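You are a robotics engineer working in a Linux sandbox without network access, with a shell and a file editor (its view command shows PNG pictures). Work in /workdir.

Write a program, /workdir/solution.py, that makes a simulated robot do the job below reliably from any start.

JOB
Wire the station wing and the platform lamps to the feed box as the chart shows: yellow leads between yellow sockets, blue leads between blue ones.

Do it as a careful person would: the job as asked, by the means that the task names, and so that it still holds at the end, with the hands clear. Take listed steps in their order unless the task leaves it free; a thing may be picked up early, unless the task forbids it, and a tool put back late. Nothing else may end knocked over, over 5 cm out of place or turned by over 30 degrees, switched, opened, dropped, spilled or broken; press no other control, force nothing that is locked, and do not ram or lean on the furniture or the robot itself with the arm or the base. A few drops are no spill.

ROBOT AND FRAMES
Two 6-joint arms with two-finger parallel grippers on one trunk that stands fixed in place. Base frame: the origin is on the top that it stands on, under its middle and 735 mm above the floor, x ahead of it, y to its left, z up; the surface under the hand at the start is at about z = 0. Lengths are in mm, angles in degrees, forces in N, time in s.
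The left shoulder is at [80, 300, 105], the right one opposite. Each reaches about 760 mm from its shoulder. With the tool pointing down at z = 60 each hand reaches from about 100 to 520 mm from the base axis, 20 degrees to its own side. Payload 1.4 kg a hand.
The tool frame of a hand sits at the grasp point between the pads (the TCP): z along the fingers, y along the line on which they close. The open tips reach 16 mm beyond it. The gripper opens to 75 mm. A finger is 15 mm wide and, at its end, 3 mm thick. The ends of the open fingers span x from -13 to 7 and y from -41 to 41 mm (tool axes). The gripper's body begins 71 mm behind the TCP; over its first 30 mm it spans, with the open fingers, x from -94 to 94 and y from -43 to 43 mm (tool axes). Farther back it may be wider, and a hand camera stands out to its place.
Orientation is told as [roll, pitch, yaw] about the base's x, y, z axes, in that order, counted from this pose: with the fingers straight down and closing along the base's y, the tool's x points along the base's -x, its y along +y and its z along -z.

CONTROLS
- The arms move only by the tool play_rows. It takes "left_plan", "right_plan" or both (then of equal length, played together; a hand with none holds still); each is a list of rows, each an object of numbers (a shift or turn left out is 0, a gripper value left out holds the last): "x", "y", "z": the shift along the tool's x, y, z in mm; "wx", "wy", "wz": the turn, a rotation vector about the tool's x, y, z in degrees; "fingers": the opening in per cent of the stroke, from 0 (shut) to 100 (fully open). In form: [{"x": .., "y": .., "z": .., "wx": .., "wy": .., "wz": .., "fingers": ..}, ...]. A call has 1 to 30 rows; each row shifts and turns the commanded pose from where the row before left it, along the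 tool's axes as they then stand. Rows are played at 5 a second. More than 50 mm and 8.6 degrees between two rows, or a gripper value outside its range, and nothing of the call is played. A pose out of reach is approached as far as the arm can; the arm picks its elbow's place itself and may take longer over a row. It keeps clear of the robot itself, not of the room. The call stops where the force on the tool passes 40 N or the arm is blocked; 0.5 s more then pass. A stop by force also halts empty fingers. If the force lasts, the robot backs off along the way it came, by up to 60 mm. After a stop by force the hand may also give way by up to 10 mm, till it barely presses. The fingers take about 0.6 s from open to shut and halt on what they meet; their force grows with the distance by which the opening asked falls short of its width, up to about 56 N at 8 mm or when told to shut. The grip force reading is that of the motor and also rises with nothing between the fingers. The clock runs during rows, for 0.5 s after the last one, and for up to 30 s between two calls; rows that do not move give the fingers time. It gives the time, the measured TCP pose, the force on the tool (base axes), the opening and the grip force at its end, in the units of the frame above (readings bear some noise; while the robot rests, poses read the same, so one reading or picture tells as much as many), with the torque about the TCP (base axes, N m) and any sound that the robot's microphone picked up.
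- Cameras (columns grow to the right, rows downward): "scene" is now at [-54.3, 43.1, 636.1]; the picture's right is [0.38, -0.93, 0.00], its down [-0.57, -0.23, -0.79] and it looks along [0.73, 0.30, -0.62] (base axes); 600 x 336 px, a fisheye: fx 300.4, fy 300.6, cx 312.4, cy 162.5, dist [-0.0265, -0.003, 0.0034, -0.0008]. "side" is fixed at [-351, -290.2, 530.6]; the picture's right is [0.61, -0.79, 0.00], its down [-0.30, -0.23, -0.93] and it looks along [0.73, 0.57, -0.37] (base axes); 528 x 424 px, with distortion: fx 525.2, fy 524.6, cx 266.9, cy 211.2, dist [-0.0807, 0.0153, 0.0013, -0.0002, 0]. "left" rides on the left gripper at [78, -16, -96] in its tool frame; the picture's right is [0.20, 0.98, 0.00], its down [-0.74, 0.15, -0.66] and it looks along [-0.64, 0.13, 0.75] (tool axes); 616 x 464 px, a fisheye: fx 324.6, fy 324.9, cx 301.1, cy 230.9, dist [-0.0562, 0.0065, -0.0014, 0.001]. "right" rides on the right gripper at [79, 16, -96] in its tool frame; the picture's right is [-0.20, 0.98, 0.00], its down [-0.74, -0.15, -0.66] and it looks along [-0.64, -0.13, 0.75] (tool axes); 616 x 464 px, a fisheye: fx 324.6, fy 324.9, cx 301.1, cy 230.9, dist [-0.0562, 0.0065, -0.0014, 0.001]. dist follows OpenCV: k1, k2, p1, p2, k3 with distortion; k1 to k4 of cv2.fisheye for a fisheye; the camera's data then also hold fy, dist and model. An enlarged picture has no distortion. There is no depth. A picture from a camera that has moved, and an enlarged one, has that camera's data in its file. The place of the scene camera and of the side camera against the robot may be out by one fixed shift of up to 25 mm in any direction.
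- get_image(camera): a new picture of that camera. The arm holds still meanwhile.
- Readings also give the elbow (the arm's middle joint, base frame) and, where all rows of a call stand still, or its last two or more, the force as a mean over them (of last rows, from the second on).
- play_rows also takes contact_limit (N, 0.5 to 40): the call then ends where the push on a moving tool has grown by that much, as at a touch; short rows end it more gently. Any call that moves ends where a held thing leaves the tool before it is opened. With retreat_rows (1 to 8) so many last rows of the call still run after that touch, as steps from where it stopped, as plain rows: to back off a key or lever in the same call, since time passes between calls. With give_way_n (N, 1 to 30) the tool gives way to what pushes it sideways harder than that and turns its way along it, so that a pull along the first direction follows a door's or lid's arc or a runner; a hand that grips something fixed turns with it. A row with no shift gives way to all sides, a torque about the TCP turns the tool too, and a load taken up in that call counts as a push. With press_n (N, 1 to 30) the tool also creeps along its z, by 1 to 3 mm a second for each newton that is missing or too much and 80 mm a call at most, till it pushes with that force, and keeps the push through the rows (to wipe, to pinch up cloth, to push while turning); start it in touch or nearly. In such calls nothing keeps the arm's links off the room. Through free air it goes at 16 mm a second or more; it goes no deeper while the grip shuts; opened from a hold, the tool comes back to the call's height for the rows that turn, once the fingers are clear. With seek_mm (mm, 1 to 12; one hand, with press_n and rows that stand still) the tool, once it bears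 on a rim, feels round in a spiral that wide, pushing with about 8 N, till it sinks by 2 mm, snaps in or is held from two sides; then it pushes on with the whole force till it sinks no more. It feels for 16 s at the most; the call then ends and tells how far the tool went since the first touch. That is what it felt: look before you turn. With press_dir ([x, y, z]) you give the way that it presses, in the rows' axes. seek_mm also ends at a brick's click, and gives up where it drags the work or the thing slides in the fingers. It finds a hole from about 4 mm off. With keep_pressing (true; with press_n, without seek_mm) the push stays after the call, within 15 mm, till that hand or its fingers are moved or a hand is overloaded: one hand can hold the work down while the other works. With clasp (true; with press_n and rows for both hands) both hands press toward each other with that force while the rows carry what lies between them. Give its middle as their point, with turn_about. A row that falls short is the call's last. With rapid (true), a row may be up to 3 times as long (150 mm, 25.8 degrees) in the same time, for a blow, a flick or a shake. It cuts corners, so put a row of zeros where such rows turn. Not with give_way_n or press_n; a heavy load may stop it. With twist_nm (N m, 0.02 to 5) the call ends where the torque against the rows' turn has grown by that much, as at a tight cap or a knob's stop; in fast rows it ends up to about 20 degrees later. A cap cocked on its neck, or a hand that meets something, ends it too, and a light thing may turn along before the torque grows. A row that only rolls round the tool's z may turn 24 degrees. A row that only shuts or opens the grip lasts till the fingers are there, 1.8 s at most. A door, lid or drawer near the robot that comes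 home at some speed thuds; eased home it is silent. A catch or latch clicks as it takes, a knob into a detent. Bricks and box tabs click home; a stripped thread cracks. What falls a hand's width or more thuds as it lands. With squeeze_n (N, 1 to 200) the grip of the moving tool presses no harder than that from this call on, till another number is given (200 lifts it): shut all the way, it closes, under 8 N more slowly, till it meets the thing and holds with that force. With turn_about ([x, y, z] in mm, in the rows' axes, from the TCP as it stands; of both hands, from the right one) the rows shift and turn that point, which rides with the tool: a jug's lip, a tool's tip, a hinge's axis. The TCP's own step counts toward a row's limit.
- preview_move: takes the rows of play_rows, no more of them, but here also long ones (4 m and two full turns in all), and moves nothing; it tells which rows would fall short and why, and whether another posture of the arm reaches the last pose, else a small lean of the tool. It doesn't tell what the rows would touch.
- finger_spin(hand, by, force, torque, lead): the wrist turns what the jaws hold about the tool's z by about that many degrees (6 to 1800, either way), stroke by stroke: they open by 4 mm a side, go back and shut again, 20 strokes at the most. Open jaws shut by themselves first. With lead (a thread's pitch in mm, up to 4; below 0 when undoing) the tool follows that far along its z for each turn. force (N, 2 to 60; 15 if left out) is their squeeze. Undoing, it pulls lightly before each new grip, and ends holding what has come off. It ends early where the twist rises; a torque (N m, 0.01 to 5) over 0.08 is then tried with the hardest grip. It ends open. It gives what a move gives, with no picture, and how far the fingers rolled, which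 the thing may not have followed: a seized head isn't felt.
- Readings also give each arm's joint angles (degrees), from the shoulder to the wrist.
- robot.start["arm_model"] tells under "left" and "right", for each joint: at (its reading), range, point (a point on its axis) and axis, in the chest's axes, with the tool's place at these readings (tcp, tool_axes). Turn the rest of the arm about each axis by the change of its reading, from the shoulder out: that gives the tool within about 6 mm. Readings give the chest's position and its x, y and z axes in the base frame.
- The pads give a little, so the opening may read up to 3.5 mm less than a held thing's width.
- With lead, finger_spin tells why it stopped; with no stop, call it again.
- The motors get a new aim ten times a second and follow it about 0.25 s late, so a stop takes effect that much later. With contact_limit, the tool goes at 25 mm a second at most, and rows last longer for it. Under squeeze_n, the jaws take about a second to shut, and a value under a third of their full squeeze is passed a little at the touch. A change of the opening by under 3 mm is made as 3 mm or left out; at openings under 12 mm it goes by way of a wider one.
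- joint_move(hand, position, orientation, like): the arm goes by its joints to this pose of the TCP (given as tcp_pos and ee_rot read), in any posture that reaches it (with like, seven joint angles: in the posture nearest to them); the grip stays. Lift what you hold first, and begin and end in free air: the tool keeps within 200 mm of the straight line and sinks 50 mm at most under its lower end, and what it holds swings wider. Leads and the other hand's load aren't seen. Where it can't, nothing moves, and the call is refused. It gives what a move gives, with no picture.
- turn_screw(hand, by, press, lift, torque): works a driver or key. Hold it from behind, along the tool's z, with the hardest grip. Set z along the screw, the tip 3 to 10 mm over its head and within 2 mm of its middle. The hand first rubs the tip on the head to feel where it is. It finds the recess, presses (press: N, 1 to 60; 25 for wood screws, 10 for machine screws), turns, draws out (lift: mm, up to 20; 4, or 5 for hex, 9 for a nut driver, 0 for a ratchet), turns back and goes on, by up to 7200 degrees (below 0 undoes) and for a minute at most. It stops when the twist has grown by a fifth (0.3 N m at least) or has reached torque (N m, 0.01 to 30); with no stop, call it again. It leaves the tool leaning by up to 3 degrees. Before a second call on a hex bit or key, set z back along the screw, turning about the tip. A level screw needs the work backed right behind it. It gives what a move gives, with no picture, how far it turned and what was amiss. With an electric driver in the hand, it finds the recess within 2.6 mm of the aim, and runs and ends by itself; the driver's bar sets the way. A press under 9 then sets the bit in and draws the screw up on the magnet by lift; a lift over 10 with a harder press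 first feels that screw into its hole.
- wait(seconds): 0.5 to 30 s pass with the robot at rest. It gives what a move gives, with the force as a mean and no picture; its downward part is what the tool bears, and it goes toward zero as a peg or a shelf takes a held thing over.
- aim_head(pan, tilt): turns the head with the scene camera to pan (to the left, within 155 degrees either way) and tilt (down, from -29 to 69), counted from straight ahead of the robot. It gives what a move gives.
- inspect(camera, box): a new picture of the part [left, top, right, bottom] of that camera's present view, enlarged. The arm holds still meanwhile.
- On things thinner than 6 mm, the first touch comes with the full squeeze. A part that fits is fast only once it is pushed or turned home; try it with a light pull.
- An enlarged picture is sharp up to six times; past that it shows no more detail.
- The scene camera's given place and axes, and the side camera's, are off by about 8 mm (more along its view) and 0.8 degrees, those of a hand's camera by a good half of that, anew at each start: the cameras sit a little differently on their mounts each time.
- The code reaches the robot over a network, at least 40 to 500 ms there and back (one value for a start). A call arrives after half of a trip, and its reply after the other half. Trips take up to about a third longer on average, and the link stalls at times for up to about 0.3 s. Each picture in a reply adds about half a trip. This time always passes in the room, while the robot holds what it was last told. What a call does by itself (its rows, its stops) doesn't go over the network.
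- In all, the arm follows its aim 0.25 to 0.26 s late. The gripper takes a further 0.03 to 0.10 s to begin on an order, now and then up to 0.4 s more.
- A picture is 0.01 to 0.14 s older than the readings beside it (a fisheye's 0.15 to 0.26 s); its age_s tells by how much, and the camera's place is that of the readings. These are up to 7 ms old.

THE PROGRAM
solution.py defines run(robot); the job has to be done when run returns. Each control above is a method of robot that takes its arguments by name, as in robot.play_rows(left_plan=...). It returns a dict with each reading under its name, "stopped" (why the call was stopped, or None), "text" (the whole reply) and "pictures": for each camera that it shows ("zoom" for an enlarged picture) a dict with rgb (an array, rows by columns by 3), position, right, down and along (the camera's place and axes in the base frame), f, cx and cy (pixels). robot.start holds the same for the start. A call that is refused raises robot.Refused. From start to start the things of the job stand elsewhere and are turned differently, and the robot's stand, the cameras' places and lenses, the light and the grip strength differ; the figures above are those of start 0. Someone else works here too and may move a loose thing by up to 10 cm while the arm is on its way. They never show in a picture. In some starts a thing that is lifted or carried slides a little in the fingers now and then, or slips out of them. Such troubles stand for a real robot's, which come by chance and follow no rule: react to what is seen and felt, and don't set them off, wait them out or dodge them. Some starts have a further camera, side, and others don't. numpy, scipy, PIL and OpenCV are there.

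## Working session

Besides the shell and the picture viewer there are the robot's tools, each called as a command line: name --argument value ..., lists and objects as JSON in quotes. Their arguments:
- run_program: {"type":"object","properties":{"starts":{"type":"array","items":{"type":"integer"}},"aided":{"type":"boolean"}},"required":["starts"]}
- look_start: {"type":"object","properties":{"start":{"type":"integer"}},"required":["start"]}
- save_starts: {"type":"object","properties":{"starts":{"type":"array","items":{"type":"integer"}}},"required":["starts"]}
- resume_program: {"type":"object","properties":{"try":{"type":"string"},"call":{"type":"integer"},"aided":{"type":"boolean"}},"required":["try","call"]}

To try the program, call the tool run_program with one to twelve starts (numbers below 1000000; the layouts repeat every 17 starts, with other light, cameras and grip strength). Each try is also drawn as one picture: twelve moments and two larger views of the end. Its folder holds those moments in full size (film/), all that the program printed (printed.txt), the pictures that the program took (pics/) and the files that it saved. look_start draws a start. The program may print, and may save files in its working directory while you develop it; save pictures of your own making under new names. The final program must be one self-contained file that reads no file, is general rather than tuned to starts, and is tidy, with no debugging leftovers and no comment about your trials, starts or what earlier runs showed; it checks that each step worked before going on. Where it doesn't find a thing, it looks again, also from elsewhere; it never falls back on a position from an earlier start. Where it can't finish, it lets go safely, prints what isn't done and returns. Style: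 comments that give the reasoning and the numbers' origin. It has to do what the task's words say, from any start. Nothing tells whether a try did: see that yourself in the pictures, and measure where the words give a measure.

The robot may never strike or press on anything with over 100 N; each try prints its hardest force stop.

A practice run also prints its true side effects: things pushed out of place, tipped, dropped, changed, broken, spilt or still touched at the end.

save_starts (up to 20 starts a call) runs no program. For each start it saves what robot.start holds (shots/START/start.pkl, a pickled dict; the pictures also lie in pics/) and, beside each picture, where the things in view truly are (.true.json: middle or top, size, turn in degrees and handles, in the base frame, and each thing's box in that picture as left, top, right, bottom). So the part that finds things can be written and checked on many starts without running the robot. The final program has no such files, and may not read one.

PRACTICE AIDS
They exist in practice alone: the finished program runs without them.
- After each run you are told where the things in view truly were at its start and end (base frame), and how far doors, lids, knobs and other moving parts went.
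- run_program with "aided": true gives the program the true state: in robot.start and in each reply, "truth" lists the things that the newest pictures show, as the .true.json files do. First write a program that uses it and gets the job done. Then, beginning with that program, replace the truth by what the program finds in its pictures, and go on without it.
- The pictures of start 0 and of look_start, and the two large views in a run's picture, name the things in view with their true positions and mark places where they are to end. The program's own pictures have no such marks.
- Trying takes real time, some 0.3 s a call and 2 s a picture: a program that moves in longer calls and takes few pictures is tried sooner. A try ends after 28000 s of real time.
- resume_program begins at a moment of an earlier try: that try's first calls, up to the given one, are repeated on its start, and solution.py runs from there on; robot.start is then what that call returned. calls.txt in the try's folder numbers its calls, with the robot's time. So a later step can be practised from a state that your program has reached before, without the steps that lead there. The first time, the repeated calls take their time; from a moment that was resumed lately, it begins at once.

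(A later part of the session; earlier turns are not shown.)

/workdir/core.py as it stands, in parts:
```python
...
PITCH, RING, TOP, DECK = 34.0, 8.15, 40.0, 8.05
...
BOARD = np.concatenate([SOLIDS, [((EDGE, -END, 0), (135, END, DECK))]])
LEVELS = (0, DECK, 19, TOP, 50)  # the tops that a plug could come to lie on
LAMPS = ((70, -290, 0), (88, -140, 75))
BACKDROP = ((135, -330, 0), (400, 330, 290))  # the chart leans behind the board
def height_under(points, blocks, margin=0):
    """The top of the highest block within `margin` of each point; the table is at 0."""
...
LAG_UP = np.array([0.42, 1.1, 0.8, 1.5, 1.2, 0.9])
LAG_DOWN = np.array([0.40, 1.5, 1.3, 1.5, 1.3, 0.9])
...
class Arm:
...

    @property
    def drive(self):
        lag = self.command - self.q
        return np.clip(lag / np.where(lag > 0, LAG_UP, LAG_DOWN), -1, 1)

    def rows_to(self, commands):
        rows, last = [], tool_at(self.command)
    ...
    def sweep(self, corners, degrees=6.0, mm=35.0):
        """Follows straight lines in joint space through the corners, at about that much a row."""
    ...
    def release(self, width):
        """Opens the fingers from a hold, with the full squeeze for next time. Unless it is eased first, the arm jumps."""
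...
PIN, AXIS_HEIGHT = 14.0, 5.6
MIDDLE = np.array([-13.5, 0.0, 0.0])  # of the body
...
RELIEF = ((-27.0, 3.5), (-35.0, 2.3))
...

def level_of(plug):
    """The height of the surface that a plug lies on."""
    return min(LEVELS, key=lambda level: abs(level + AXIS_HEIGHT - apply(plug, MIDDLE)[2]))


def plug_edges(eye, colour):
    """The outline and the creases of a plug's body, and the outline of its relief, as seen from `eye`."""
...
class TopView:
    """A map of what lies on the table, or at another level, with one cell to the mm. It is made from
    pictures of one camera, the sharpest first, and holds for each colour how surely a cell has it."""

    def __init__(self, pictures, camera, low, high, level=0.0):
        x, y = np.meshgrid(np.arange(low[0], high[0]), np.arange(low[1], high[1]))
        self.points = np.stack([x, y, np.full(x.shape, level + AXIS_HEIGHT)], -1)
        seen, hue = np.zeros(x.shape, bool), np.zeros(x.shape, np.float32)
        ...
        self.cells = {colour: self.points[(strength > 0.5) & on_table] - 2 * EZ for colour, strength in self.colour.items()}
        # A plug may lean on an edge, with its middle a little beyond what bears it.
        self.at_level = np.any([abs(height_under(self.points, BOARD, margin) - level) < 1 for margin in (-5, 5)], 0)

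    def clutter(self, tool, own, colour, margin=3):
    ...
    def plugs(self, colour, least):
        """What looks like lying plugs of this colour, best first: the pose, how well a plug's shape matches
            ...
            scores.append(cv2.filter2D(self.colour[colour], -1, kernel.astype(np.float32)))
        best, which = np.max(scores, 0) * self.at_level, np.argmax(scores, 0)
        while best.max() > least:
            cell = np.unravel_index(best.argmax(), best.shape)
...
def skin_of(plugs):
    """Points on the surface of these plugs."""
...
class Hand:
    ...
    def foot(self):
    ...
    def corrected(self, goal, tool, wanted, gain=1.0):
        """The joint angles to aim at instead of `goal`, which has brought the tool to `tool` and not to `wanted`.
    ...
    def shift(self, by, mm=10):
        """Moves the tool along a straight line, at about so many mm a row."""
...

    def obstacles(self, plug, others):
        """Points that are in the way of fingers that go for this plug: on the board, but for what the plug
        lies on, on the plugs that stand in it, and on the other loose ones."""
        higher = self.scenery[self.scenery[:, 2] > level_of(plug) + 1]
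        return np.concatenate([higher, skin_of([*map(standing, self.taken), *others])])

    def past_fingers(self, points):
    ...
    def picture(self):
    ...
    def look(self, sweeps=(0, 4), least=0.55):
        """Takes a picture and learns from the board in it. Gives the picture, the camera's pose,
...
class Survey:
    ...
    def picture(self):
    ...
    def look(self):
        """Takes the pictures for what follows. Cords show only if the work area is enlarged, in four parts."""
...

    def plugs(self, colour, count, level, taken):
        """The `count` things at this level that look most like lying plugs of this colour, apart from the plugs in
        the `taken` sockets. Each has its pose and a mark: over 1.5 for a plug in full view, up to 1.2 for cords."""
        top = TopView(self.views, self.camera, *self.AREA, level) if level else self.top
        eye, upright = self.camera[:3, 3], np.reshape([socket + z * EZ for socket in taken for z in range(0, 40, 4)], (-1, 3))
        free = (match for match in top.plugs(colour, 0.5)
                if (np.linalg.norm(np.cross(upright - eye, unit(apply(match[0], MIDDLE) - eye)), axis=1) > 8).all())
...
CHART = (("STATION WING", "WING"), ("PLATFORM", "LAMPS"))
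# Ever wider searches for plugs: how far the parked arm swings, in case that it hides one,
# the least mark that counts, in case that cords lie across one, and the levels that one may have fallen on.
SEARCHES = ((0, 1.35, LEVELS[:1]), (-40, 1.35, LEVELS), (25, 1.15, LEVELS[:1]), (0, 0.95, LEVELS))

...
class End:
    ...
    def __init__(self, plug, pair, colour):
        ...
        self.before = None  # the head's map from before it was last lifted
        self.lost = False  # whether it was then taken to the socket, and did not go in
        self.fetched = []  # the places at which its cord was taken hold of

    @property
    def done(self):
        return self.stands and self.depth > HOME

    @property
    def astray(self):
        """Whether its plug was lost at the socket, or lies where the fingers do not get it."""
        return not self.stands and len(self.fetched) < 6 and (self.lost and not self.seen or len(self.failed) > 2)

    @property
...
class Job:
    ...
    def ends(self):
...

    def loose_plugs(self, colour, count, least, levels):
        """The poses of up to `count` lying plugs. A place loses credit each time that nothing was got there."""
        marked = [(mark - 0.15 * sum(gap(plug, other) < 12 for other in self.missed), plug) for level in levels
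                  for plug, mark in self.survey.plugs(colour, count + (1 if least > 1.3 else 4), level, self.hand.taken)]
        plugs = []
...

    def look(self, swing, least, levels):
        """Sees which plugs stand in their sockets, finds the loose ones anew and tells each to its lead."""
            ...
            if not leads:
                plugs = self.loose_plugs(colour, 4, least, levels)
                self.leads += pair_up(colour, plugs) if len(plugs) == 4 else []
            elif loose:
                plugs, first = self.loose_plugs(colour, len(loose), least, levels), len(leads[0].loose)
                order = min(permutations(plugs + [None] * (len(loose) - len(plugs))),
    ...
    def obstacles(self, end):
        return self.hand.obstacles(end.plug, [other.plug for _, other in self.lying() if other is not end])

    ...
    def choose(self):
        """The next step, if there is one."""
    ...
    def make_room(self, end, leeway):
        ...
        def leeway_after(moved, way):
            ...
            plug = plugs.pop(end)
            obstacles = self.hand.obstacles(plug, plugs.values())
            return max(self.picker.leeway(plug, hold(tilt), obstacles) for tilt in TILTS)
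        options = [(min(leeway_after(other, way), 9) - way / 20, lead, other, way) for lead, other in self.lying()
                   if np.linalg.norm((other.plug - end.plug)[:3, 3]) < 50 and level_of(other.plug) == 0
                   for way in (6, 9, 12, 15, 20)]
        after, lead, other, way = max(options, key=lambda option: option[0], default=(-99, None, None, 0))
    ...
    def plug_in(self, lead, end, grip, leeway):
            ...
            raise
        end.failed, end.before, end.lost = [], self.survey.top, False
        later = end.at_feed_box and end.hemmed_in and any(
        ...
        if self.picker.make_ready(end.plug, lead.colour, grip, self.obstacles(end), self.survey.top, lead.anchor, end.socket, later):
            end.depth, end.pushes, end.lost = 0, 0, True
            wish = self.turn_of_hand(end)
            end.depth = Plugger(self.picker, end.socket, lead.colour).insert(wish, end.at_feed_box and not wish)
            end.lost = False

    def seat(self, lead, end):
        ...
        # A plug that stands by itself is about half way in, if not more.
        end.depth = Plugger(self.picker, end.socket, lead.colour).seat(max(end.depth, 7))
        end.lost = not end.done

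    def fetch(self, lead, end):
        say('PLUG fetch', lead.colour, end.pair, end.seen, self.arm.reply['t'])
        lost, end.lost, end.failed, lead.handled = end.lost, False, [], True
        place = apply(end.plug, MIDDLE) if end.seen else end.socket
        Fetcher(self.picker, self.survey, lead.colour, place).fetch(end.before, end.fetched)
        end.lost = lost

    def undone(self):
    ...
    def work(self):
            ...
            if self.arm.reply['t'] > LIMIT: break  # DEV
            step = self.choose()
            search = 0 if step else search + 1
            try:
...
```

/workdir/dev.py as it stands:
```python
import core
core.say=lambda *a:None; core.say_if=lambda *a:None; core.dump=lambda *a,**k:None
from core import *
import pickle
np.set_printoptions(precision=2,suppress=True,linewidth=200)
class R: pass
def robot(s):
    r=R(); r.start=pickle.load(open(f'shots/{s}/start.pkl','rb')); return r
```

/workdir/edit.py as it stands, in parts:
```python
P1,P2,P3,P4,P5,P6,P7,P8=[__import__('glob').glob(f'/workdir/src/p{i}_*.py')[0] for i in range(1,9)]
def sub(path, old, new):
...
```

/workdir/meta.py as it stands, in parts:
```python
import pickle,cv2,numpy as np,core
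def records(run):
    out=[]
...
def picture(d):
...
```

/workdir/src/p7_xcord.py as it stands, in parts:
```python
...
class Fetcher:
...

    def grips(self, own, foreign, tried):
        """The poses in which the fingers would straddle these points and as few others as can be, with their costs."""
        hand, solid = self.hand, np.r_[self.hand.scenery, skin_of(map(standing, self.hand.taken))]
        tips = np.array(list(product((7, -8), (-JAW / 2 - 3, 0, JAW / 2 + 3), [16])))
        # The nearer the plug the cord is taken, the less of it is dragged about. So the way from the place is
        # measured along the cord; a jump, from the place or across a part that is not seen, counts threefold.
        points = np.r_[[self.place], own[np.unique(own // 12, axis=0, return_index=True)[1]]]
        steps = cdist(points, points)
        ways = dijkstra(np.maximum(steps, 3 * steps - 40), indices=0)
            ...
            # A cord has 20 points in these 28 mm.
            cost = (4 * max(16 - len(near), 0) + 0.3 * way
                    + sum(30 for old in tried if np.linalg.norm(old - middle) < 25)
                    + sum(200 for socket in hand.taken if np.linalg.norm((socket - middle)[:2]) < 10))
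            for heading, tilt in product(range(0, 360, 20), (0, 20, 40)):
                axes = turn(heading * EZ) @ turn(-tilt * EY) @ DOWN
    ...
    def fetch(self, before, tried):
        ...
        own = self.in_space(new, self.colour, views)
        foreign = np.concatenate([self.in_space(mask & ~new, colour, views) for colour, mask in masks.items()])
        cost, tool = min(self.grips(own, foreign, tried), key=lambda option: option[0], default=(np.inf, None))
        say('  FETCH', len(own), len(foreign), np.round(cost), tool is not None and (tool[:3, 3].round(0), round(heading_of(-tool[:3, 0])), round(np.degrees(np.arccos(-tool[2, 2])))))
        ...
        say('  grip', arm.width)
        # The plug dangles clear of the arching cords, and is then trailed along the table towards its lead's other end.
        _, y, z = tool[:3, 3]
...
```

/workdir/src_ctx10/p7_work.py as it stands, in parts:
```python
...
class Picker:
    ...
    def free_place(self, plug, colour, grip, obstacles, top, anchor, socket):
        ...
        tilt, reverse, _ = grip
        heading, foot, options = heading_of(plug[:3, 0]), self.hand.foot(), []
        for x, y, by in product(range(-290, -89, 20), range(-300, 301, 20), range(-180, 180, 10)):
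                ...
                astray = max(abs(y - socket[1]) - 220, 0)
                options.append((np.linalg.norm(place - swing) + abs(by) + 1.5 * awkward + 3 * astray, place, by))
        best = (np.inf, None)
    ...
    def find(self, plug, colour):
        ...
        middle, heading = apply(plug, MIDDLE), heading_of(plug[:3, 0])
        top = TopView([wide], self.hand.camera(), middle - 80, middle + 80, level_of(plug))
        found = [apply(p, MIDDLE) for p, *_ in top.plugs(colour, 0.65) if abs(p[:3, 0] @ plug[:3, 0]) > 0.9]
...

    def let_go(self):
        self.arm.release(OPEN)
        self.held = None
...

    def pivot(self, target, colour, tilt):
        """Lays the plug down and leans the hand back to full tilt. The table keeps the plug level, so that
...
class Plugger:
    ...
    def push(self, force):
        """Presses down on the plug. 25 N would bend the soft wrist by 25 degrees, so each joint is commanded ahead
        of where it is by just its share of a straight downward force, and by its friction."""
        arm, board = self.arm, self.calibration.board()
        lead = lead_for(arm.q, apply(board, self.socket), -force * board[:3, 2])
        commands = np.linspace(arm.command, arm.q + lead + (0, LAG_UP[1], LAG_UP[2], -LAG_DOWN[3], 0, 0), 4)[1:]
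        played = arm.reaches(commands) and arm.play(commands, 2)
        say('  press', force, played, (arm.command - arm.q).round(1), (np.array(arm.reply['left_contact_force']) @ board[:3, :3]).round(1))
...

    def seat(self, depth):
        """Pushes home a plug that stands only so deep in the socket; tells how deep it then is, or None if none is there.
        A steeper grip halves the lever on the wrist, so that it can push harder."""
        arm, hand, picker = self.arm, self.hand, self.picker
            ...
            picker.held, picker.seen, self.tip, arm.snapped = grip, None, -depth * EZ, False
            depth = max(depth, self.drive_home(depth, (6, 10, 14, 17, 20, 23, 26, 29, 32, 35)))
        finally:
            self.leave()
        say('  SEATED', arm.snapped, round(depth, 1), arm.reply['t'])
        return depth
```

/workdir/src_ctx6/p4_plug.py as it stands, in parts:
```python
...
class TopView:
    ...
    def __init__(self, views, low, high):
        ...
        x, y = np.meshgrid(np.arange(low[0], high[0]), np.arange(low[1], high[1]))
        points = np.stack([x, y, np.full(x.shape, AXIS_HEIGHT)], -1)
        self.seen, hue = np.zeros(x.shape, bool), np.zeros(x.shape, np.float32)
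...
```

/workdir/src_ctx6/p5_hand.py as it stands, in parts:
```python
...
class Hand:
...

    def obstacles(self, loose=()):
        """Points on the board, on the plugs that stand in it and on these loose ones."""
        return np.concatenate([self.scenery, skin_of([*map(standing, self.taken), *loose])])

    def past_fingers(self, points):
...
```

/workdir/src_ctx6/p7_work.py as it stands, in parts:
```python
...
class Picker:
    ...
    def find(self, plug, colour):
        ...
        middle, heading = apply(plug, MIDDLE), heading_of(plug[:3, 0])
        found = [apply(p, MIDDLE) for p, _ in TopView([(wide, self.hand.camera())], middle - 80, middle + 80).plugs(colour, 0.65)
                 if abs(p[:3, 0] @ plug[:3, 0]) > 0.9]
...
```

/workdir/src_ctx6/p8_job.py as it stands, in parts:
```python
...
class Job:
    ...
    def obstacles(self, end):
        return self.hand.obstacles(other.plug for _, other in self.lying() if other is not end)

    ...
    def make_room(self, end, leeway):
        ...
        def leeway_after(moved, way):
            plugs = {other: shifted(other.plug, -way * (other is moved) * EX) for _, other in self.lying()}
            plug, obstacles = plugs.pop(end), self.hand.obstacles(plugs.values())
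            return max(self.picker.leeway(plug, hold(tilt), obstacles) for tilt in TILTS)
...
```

View /workdir/v/a.png

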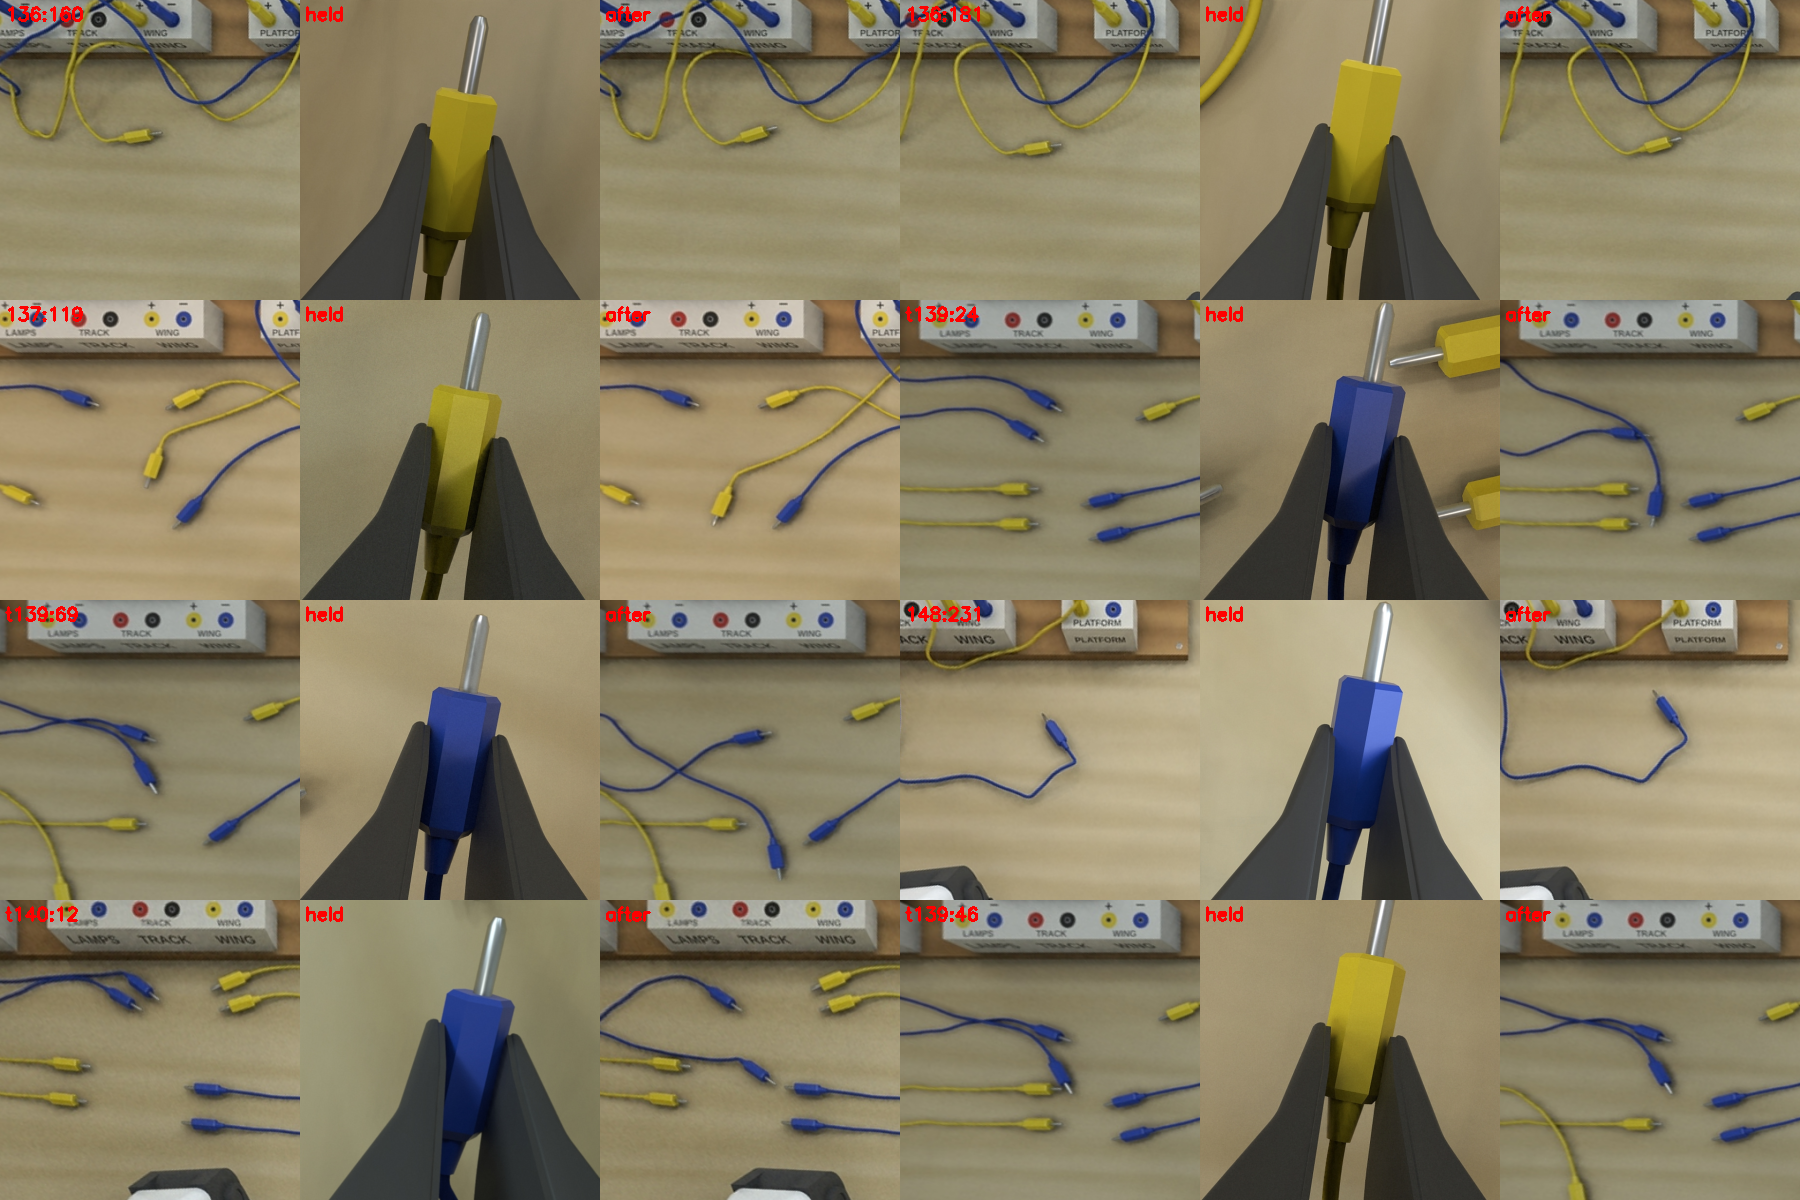

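```bash
cd /workdir && python3 - <<'EOF'
from dev import *
import meta,glob,re,ast
for d in sorted(glob.glob('runs/039_start*')):
    R=meta.records(d); L=open(d+'/log.txt').read().split('\n'); k=0
    for i,r in enumerate(R):
        if r['tag']=='fish0':
            k+=1; f=next(x for x in R[i:] if x['tag']=='fish1'); own=f['own']; n=int(r['name'][1:4])
            j=next(j for j,l in enumerate(L) if l.startswith(f'   # {n} fish0')); T=ast.literal_eval(next(L[m] for m in range(j,0,-1) if L[m].startswith('TRUTH'))[6:])
            T=[t[1] for t in T if t[0]==r['colour'][0]]
            c=(cdist(own,own)<10).sum(1)*(own[:,2]>12)
            if len(r['taken']): c=c*(cdist(own[:,:2],np.array(r['taken'])[:,:2]).min(1)>10)
            b=own[c.argmax()]; far=c[np.linalg.norm(own-b,axis=1)>30].max(initial=0)
            print(d[-3:],k,r['colour'][0],'blob',c.max(),b.round(),'second',far,'truth',T,[round(np.linalg.norm(b-t)) for t in T])
EOF
python3 fs.py 340 039_start137:4,5,6 039_start148:2,3
```

```text
136 1 y blob 47 [10. 97. 50.] second 31 truth [[1.0, 85.0, 49.0]] [15]
136 2 y blob 67 [24. 73. 64.] second 27 truth [[-1.0, 70.0, 56.0]] [26]
136 3 y blob 48 [ 2. 95. 50.] second 29 truth [[-9.0, 89.0, 47.0]] [13]
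137 1 b blob 59 [ 10. 190.  54.] second 28 truth [[-18.0, 193.0, 50.0]] [29]
137 2 b blob 64 [  10. -151.   24.] second 21 truth [[2.0, -141.0, 23.0]] [13]
137 3 y blob 34 [-47. -32.  56.] second 30 truth [[44.0, 86.0, 30.0]] [151]
137 4 y blob 33 [-52. -48.  58.] second 26 truth [[27.0, 82.0, 28.0]] [155]
137 5 y blob 28 [ -9. -37.  92.] second 22 truth [[3.0, -27.0, 63.0]] [33]
137 6 y blob 34 [-54. -40.  78.] second 31 truth [[2.0, -29.0, 59.0]] [60]
137 7 y blob 31 [-102.  -42.   70.] second 30 truth [[2.0, -29.0, 59.0]] [105]
137 8 y blob 38 [-23. 219.  72.] second 31 truth [[1.0, -28.0, 59.0]] [248]
139 1 b blob 46 [ 16. 152.  14.] second 22 truth [[10.0, 131.0, 15.0]] [22]
139 2 y blob 55 [ 11. -56.  52.] second 34 truth [[1.0, -78.0, 49.0]] [24]
139 3 y blob 55 [ 13. -60.  52.] second 38 truth [[1.0, -79.0, 49.0]] [22]
143 1 b blob 64 [  9. 137.  14.] second 6 truth [[7.0, 124.0, 15.0]] [14]
148 1 b blob 70 [ -41. -177.   18.] second 22 truth [[-35.0, -179.0, 19.0]] [6]
148 2 b blob 65 [  -2. -214.   50.] second 38 truth [[8.0, -214.0, 47.0]] [10]
148 3 b blob 64 [  -2. -214.   50.] second 34 truth [[9.0, -215.0, 47.0]] [11]
```

View /workdir/v/a.png

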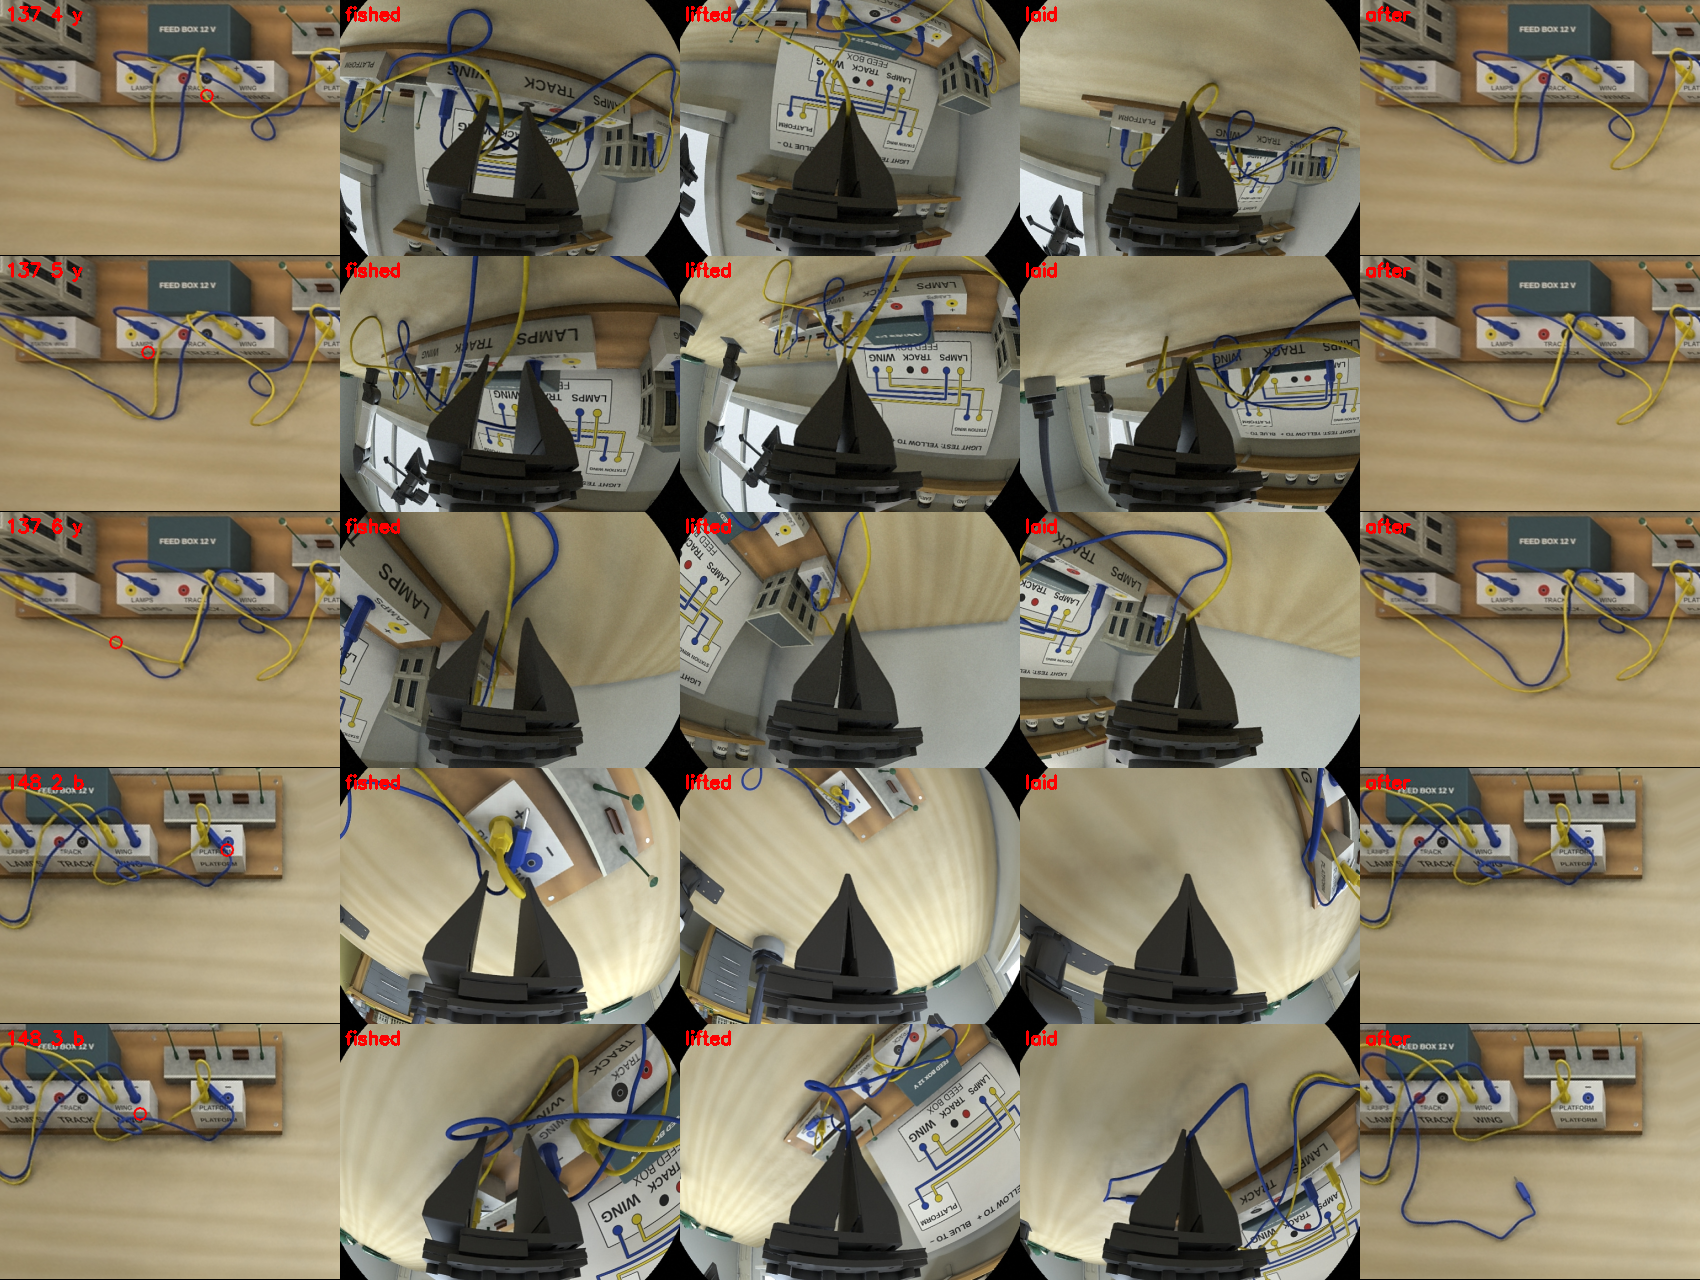

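```bash
cd /workdir && for d in runs/02[0-9]_start* runs/03[1-9]_start*; do [ -f $d/log.txt ] && grep -q SEATED $d/log.txt && echo "${d:5} $(grep "  SEAT" $d/log.txt | awk '{ if ($1=="SEAT") printf " | %s %s>", $2,$3; else printf "%s",$3}')"; done | cut -c1-170; grep -A32 "SEAT -94.95" runs/039_start143/log.txt | grep -v "~\|#" | head -30 | cut -c1-130
```

```text
020_start60  | 94.95 10.1>971.3
022_start52  | 197.8 8.3>406.1 | -231.8 8.5> | -197.8 13.0>1026.6
023_start100  | -197.8 12>13.5 | -60.95 9.7>13.4
024_start103  | -94.95 7.5>7.5 | -94.95 7.5>8.1
024_start104  | 197.8 12.9>12.9 | 197.8 12.9>12.9
024_start111  | 94.95 12.6>12.6 | 94.95 12.6>12.8
024_start115  | -197.8 11.4>13.5 | -94.95 10.4>13.4 | 60.95 9.9>13.1
024_start120  | -197.8 10.6>13.6 | 231.8 8.7>13.5 | 197.8 7.6>7.6 | 197.8 7.6>9.0 | -60.95 7>7 | -60.95 7>7 | -94.95 10.8>13.5
024_start123  | 197.8 10.5>13.3
031_start138  | 197.8 12.7>12.7 | 197.8 12.7>12.7 | 231.8 13.0>13.0 | 231.8 13.0>13.0
031_start139  | 231.8 7>14.6
031_start144  | 60.95 12.6>12.6 | 60.95 12.6>12.6
031_start147  | 60.95 11.9>12 | 60.95 12>12.6
031_start151  | 197.8 8.6>12 | 197.8 12>15.1 | 60.95 12.0>13.5
034_start138  | 197.8 12.4>13.2
035_start136  | -94.95 9.8>16.5
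039_start136  | 60.95 7>7 | 60.95 7>7
039_start140  | 231.8 7>7 | 231.8 7>13.2 | -60.95 7>
039_start143  | -94.95 7>7 | -94.95 7>7
  SEAT -94.95 7 26 0
  look 0 [ 0.   0.   0.   0.5  0.8 -0. ] 0.83 460
  look 0 [-0.  -0.2 -0.  -0.2 -0.1 -0.3] 0.82 417
  seat 25 [ -0.5  -0.2   0.2 -11.5   0.1  25.6]
  look 0 [-0.  -0.2 -0.  -0.3  0.2 -0.4] 0.82 387
  seat 0 [ 0.1 -0.   0.1  0.   0.5 -1.3]
  grip 10.0
  press 6 True [ 0.2  3.   2.2  0.6 -1.4  0.1] [-0.1  0.1  8.5]
  press 10 True [ 0.   4.3  3.2  1.9 -2.3 -0.2] [-0.7  0.8 12.7]
  press 14 True [-0.1  5.7  3.9  3.5 -3.3 -0.2] [-1.   0.8 15. ]
  press 17 True [-0.   6.7  4.1  4.8 -4.1 -0.2] [-0.5 -0.4 21. ]
  press 20 True [ 0.   7.7  5.2  5.7 -4.9 -0.2] [ 0.7  0.5 25. ]
  press 23 True [ 0.   8.   6.1  6.6 -5.7 -0.4] [-0.9  0.6 25.7]
  press 26 True [ 0.1  9.6  6.7  7.4 -6.6 -0.5] [-0.8  0.6 29.6]
  press 29 True [ 0.1 10.7  7.1  8.6 -7.4 -0.4] [-0.3  0.5 33.4]
  press 32 True [ 0.1 11.6  8.   9.6 -8.1 -0.3] [-1.7  1.  35.8]
  press 35 True [ 0.1 12.6  8.6 10.6 -8.8 -0.5] [-2.   1.4 39.3]
  held [4. 5. 1.] [-8.   0.6  5.4] 0.49 10.0 new
--
  SEAT -94.95 7 26 0
  look 0 [0.  0.1 0.  0.4 0.6 0.1] 0.82 457
  look 0 [-0.  -0.1  0.  -0.2 -0.2  0. ] 0.83 424
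  seat 25 [ -0.4  -0.2   0.5 -10.4  -0.5  26.2]
  look 0 [ 0.  -0.1  0.  -0.1  0.3 -0.1] 0.82 386
  seat 0 [ 0.  -0.4 -0.  -1.5  0.1  0.6]
  grip 10.3
  press 6 True [ 0.   3.   2.1  0.7 -1.4  0. ] [-0.4  0.1  7.2]
  press 10 True [-0.   4.2  3.1  2.2 -2.4 -0.1] [-1.   1.7 10.9]
  press 14 True [-0.1  5.5  4.1  3.6 -3.5 -0.1] [-1.   0.6 17.8]
  press 17 True [ 0.1  6.7  4.6  4.6 -4.3 -0.2] [-3.1  3.  20.8]
```

```bash
cd /workdir && python3 - <<'EOF'
from edit import *
P='src/p7_xcord.py'
# --- levels out
sub(P2,"LEVELS = (0, DECK, 19, TOP, 50)  # the tops that a plug could come to lie on\n","")
sub(P4,'''def level_of(plug):
    """The height of the surface that a plug lies on."""
    return min(LEVELS, key=lambda level: abs(level + AXIS_HEIGHT - apply(plug, MIDDLE)[2]))


''',"")
sub(P4,'''    """A map of what lies on the table, or at another level, with one cell to the mm. It is made from
    pictures of one camera, the sharpest first, and holds for each colour how surely a cell has it."""

    def __init__(self, pictures, camera, low, high, level=0.0):''','''    """A map of what lies on the table, with one cell to the mm. It is made from pictures of one camera,
    the sharpest first, and holds for each colour how surely a cell has it."""

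    def __init__(self, pictures, camera, low, high):''')
sub(P4,"np.full(x.shape, level + AXIS_HEIGHT)","np.full(x.shape, AXIS_HEIGHT)")
sub(P4,'''        # A plug may lean on an edge, with its middle a little beyond what bears it.
        self.at_level = np.any([abs(height_under(self.points, BOARD, margin) - level) < 1 for margin in (-5, 5)], 0)
''','''
    def bend(self, plug, colour):
        """By how many degrees this plug would have to turn to lie in line with its cord. That is sought 27 mm
        behind the relief; an arc bends by twice the angle of its chord."""
        x, y, _ = (apply(inverse(plug), self.cells[colour]) - RELIEF[1][0] * EX).T
        angles = np.degrees(np.arctan2(y, -x))[np.abs(np.hypot(x, y) - 27) < 2]
        return np.clip(-2 * min(angles[np.abs(angles) < 70], key=abs, default=0), -60, 60)
''')
sub(P4,'''        best, which = np.max(scores, 0) * self.at_level, np.argmax(scores, 0)
''','''        # A plug that leans on the board may have its middle a little over the edge.
        best, which = np.max(scores, 0) * (height_under(self.points, BOARD, -5) == 0), np.argmax(scores, 0)
''')
sub(P5,'''    def obstacles(self, plug, others):
        """Points that are in the way of fingers that go for this plug: on the board, but for what the plug
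        lies on, on the plugs that stand in it, and on the other loose ones."""
        higher = self.scenery[self.scenery[:, 2] > level_of(plug) + 1]
        return np.concatenate([higher, skin_of([*map(standing, self.taken), *others])])
''','''    def obstacles(self, loose=()):
        """Points that are in the fingers' way: on the board, on the plugs that stand in it and on these loose ones."""
        return np.concatenate([self.scenery, skin_of([*map(standing, self.taken), *loose])])
''')
sub(P6,'''    def plugs(self, colour, count, level, taken):
        """The `count` things at this level that look most like''','''    def plugs(self, colour, count, taken):
        """The `count` things on the table that look most like''')
sub(P6,"        top = TopView(self.views, self.camera, *self.AREA, level) if level else self.top\n","")
sub(P6,"for match in top.plugs(colour, 0.5)","for match in self.top.plugs(colour, 0.5)")
sub(P7,"middle - 80, middle + 80, level_of(plug))","middle - 80, middle + 80)")
sub(P8,'''# Ever wider searches for plugs: how far the parked arm swings, in case that it hides one,
# the least mark that counts, in case that cords lie across one, and the levels that one may have fallen on.
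SEARCHES = ((0, 1.35, LEVELS[:1]), (-40, 1.35, LEVELS), (25, 1.15, LEVELS[:1]), (0, 0.95, LEVELS))''','''# Ever wider searches for plugs: how far the parked arm swings, in case that it hides one,
# and the least mark that counts, in case that cords lie across one.
SEARCHES = ((0, 1.35), (-40, 1.35), (25, 1.15), (0, 0.95))''')
sub(P8,"def loose_plugs(self, colour, count, least, levels):","def loose_plugs(self, colour, count, least):")
sub(P8,''', plug) for level in levels
                  for plug, mark in self.survey.plugs(colour, count + (1 if least > 1.3 else 4), level, self.hand.taken)]''',''', plug)
                  for plug, mark in self.survey.plugs(colour, count + (1 if least > 1.3 else 4), self.hand.taken)]''')
sub(P8,"def look(self, swing, least, levels):","def look(self, swing, least):")
sub(P8,"self.loose_plugs(colour, 4, least, levels)","self.loose_plugs(colour, 4, least)")
sub(P8,"self.loose_plugs(colour, len(loose), least, levels)","self.loose_plugs(colour, len(loose), least)")
sub(P8,"self.hand.obstacles(end.plug, [other.plug for _, other in self.lying() if other is not end])","self.hand.obstacles(other.plug for _, other in self.lying() if other is not end)")
sub(P8,"self.hand.obstacles(plug, plugs.values())","self.hand.obstacles(plugs.values())")
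sub(P8,'''                   if np.linalg.norm((other.plug - end.plug)[:3, 3]) < 50 and level_of(other.plug) == 0
                   for way in (6, 9, 12, 15, 20)]''','''                   if np.linalg.norm((other.plug - end.plug)[:3, 3]) < 50 for way in (6, 9, 12, 15, 20)]''')
# --- in line with the cord
sub(P7,"heading, foot, options = heading_of(plug[:3, 0]), self.hand.foot(), []","heading, bend, foot, options = heading_of(plug[:3, 0]), top.bend(plug, colour), self.hand.foot(), []\n        say('  bend', round(bend))")
sub(P7,"np.linalg.norm(place - swing) + abs(by) + 1.5","np.linalg.norm(place - swing) + 1.3 * abs(by - bend) + 1.5")
# --- trail
sub(P7,'''    def pivot(self, target''','''    def trail(self, side):
        """Lays down a lead that hangs from the fingers anyhow, over the board's left or right `side` (1 or -1). Its plug
        is lifted clear of the arching cords, and then trailed along the table towards the lead's other end."""
        arm, hand, tool = self.arm, self.hand, self.hand.tool()
        _, y, z = tool[:3, 3]
        hand.shift((min(z + 160, 230) - z) * EZ - 20 * EX, 20)
        dump('lifted', hand.picture())
        upright = turn(heading_of(-tool[:3, 0]) * EZ) @ DOWN
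        for aside, height in ((0, 190), (50, 90), (100, 45), (120, 30)):
            arm.sweep([hand.corrected(arm.q, hand.tool(), pose(upright, (-150, y - aside * side, height)))], 4, 20)
        dump('laid', hand.picture())
        self.let_go(45)

    def pivot(self, target''')
sub(P7,'''    def let_go(self):
        self.arm.release(OPEN)''','''    def let_go(self, width=OPEN):
        self.arm.release(width)''')
s=open(P).read(); i=s.index("        # The plug dangles clear"); open(P,'w').write(s[:i]+"        self.picker.trail(np.sign(self.place[1]))\n")
sub(P,"hand, solid = self.hand, np.r_[self.hand.scenery, skin_of(map(standing, self.hand.taken))]","hand, solid = self.hand, self.hand.obstacles()")
sub(P,'''        # The nearer the plug the cord is taken, the less of it is dragged about. So the way from the place is
        # measured along the cord; a jump, from the place or across a part that is not seen, counts threefold.
        points = np.r_[[self.place], own[np.unique(own // 12, axis=0, return_index=True)[1]]]
''','''        # The nearer the plug the cord is taken, the less of it is dragged about. So the way from the plug is
        # measured along the cord; a jump across a part that is not seen counts threefold.
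        points = np.r_[[self.plug_among(own)], own[np.unique(own // 12, axis=0, return_index=True)[1]]]
''')
sub(P,'''            cost = (4 * max(16 - len(near), 0) + 0.3 * way
                    + sum(30 for old in tried if np.linalg.norm(old - middle) < 25)
                    + sum(200 for socket in hand.taken if np.linalg.norm((socket - middle)[:2]) < 10))
''','''            cost = 4 * max(16 - len(near), 0) + 0.3 * way + sum(30 for old in tried if np.linalg.norm(old - middle) < 25)
''')
sub(P,'''    def grips(self''','''    def plug_among(self, own):
        """The middle of the thickest part that is off the table; failing that, the place. Within 10 mm
        a plug has 45 to 70 points, and two cords that cross have up to 38."""
        counts = (cdist(own, own) < 10).sum(1) * (own[:, 2] > 12)
        return own[counts.argmax()] if counts.max(initial=0) > 42 else self.place

    def grips(self''')
sub(P,'''        foreign = np.concatenate([self.in_space(mask & ~new, colour, views) for colour, mask in masks.items()])
''','''        plugged = cdist(own[:, :2], np.reshape(hand.taken, (-1, 3))[:, :2]).min(1, initial=99) < 10
        foreign = np.concatenate([own[plugged], *(self.in_space(mask & ~new, colour, views) for colour, mask in masks.items())])
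        own = own[~plugged]
''')
# --- pull out
sub(P7,'''        """Presses down on the plug. 25 N would bend the soft wrist by 25 degrees, so each joint is commanded ahead
        of where it is by just its share of a straight downward force, and by its friction."""''','''        """Presses down on the plug, or pulls if the force is below 0. 25 N would bend the soft wrist by 25 degrees, so
        each joint is commanded ahead of where it is by just its share of a straight force, and by its friction."""''')
sub(P7,'''        commands = np.linspace(arm.command, arm.q + lead + (0, LAG_UP[1], LAG_UP[2], -LAG_DOWN[3], 0, 0), 4)[1:]
''','''        friction = np.sign(force) * np.array([0, LAG_UP[1], LAG_UP[2], -LAG_DOWN[3], 0, 0])
        commands = np.linspace(arm.command, arm.q + lead + friction, 4)[1:]
''')
sub(P7,'''    def seat(self, depth):
        """Pushes home a plug that stands only so deep in the socket; tells how deep it then is, or None if none is there.
        A steeper grip halves the lever on the wrist, so that it can push harder."""''','''    def pull_out(self):
        """Pulls ever harder, till the hand has risen by more than the pin's length; tells whether it has."""
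        self.arm.ease()
        start = self.hand.tool()[2, 3]
        return any(self.push(-force) and self.hand.tool()[2, 3] > start + PIN + 4 for force in range(4, 33, 3))

    def seat(self, depth, last):
        """Pushes home a plug that stands only so deep in the socket; tells how deep it then is, or None if none is there.
        A steeper grip halves the lever on the wrist, so that it can push harder. If even the `last` push fails,
        a cord lies under the plug or it stands beside the hole; it is then taken off and laid on the table."""''')
sub(P7,'''            depth = max(depth, self.drive_home(depth, (6, 10, 14, 17, 20, 23, 26, 29, 32, 35)))
''','''            depth = max(depth, self.drive_home(depth, (6, 10, 14, 17, 20, 23, 26, 29, 32, 35)))
            if last and depth <= HOME and self.pull_out():
                say('  SEAT pulled out', arm.width, arm.reply['t'])
                arm.ease()
                picker.trail(np.sign(self.socket[1]))
                return None
''')
sub(P8,'''        end.depth = Plugger(self.picker, end.socket, lead.colour).seat(max(end.depth, 7))
        end.lost = not end.done
''','''        end.depth = Plugger(self.picker, end.socket, lead.colour).seat(max(end.depth, 7), end.pushes == 2)
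        end.lost = lead.handled = True
''')
sub(P8,"        return self.stands and self.depth > HOME\n","        return self.stands and self.home\n")
sub(P8,'''    @property
    def done(self):''','''    @property
    def home(self):
        return self.depth is not None and self.depth > HOME

    @property
    def done(self):''')
sub(P8,'''        return not self.stands and len(self.fetched) < 6 and (self.lost and not self.seen or len(self.failed) > 2)
''','''        return not self.stands and self.fetches < 6 and (len(self.failed) > 2 if self.seen else self.lost and not self.home)
''')
sub(P8,'''        self.fetched = []  # the places at which its cord was taken hold of
''','''        self.fetches, self.holds = 0, []  # how often it was to be fetched by its cord, and where that was taken hold of
''')
sub(P8,'''        lost, end.lost, end.failed, lead.handled = end.lost, False, [], True
        place = apply(end.plug, MIDDLE) if end.seen else end.socket
        Fetcher(self.picker, self.survey, lead.colour, place).fetch(end.before, end.fetched)
        end.lost = lost
''','''        end.fetches += 1
        end.lost, end.failed, lead.handled = False, [], True
        place = end.socket if end.reached and not end.seen else apply(end.plug, MIDDLE)
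        Fetcher(self.picker, self.survey, lead.colour, place).fetch(end.before, end.holds)
        end.lost = True
''')
sub(P8,'''        self.lost = False  # whether it was then taken to the socket, and did not go in
''','''        self.reached = False  # whether it was then taken to the socket
        self.lost = False  # whether to go by its cord if it is not seen
''')
sub(P8,"end.failed, end.before, end.lost = [], self.survey.top, False","end.failed, end.before, end.reached, end.lost = [], self.survey.top, False, False")
sub(P8,"end.depth, end.pushes, end.lost = 0, 0, True\n","end.depth, end.pushes, end.reached, end.lost = 0, 0, True, True\n")
sub(P8,"""            end.lost = False
""","")
sub(P8,'''            step = self.choose()
''','''            for _, end in self.ends():
                end.lost |= search == len(SEARCHES) - 1
            step = self.choose()
''')
EOF
grep -n "def seat" -A45 src/p7_work.py | tail -22
```

```text
500-                goal = hand.corrected(goal, self.camera @ inverse(self.calibration.mount()), shifted(tool, -back * tool[:3, 2]))
501-                if not hand.arrive(goal):
502-                    raise Trouble("the hand met something at the socket")
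503-                wide, self.camera, _ = hand.look()
504-                dump('seat', wide, camera=self.camera)
505-                say('  seat', back, difference(self.camera @ inverse(self.calibration.mount()), tool).round(1))
506-                if np.linalg.norm((self.camera @ inverse(self.calibration.mount()) - tool)[:3, 3]) < 2:
507-                    break
508-            if arm.grip(0) < 7.5:
509-                return None
510-            say('  grip', arm.width)
511-            picker.held, picker.seen, self.tip, arm.snapped = grip, None, -depth * EZ, False
512-            depth = max(depth, self.drive_home(depth, (6, 10, 14, 17, 20, 23, 26, 29, 32, 35)))
513-            if last and depth <= HOME and self.pull_out():
514-                say('  SEAT pulled out', arm.width, arm.reply['t'])
515-                arm.ease()
516-                picker.trail(np.sign(self.socket[1]))
517-                return None
518-        finally:
519-            self.leave()
520-        say('  SEATED', arm.snapped, round(depth, 1), arm.reply['t'])
521-        return depth
```

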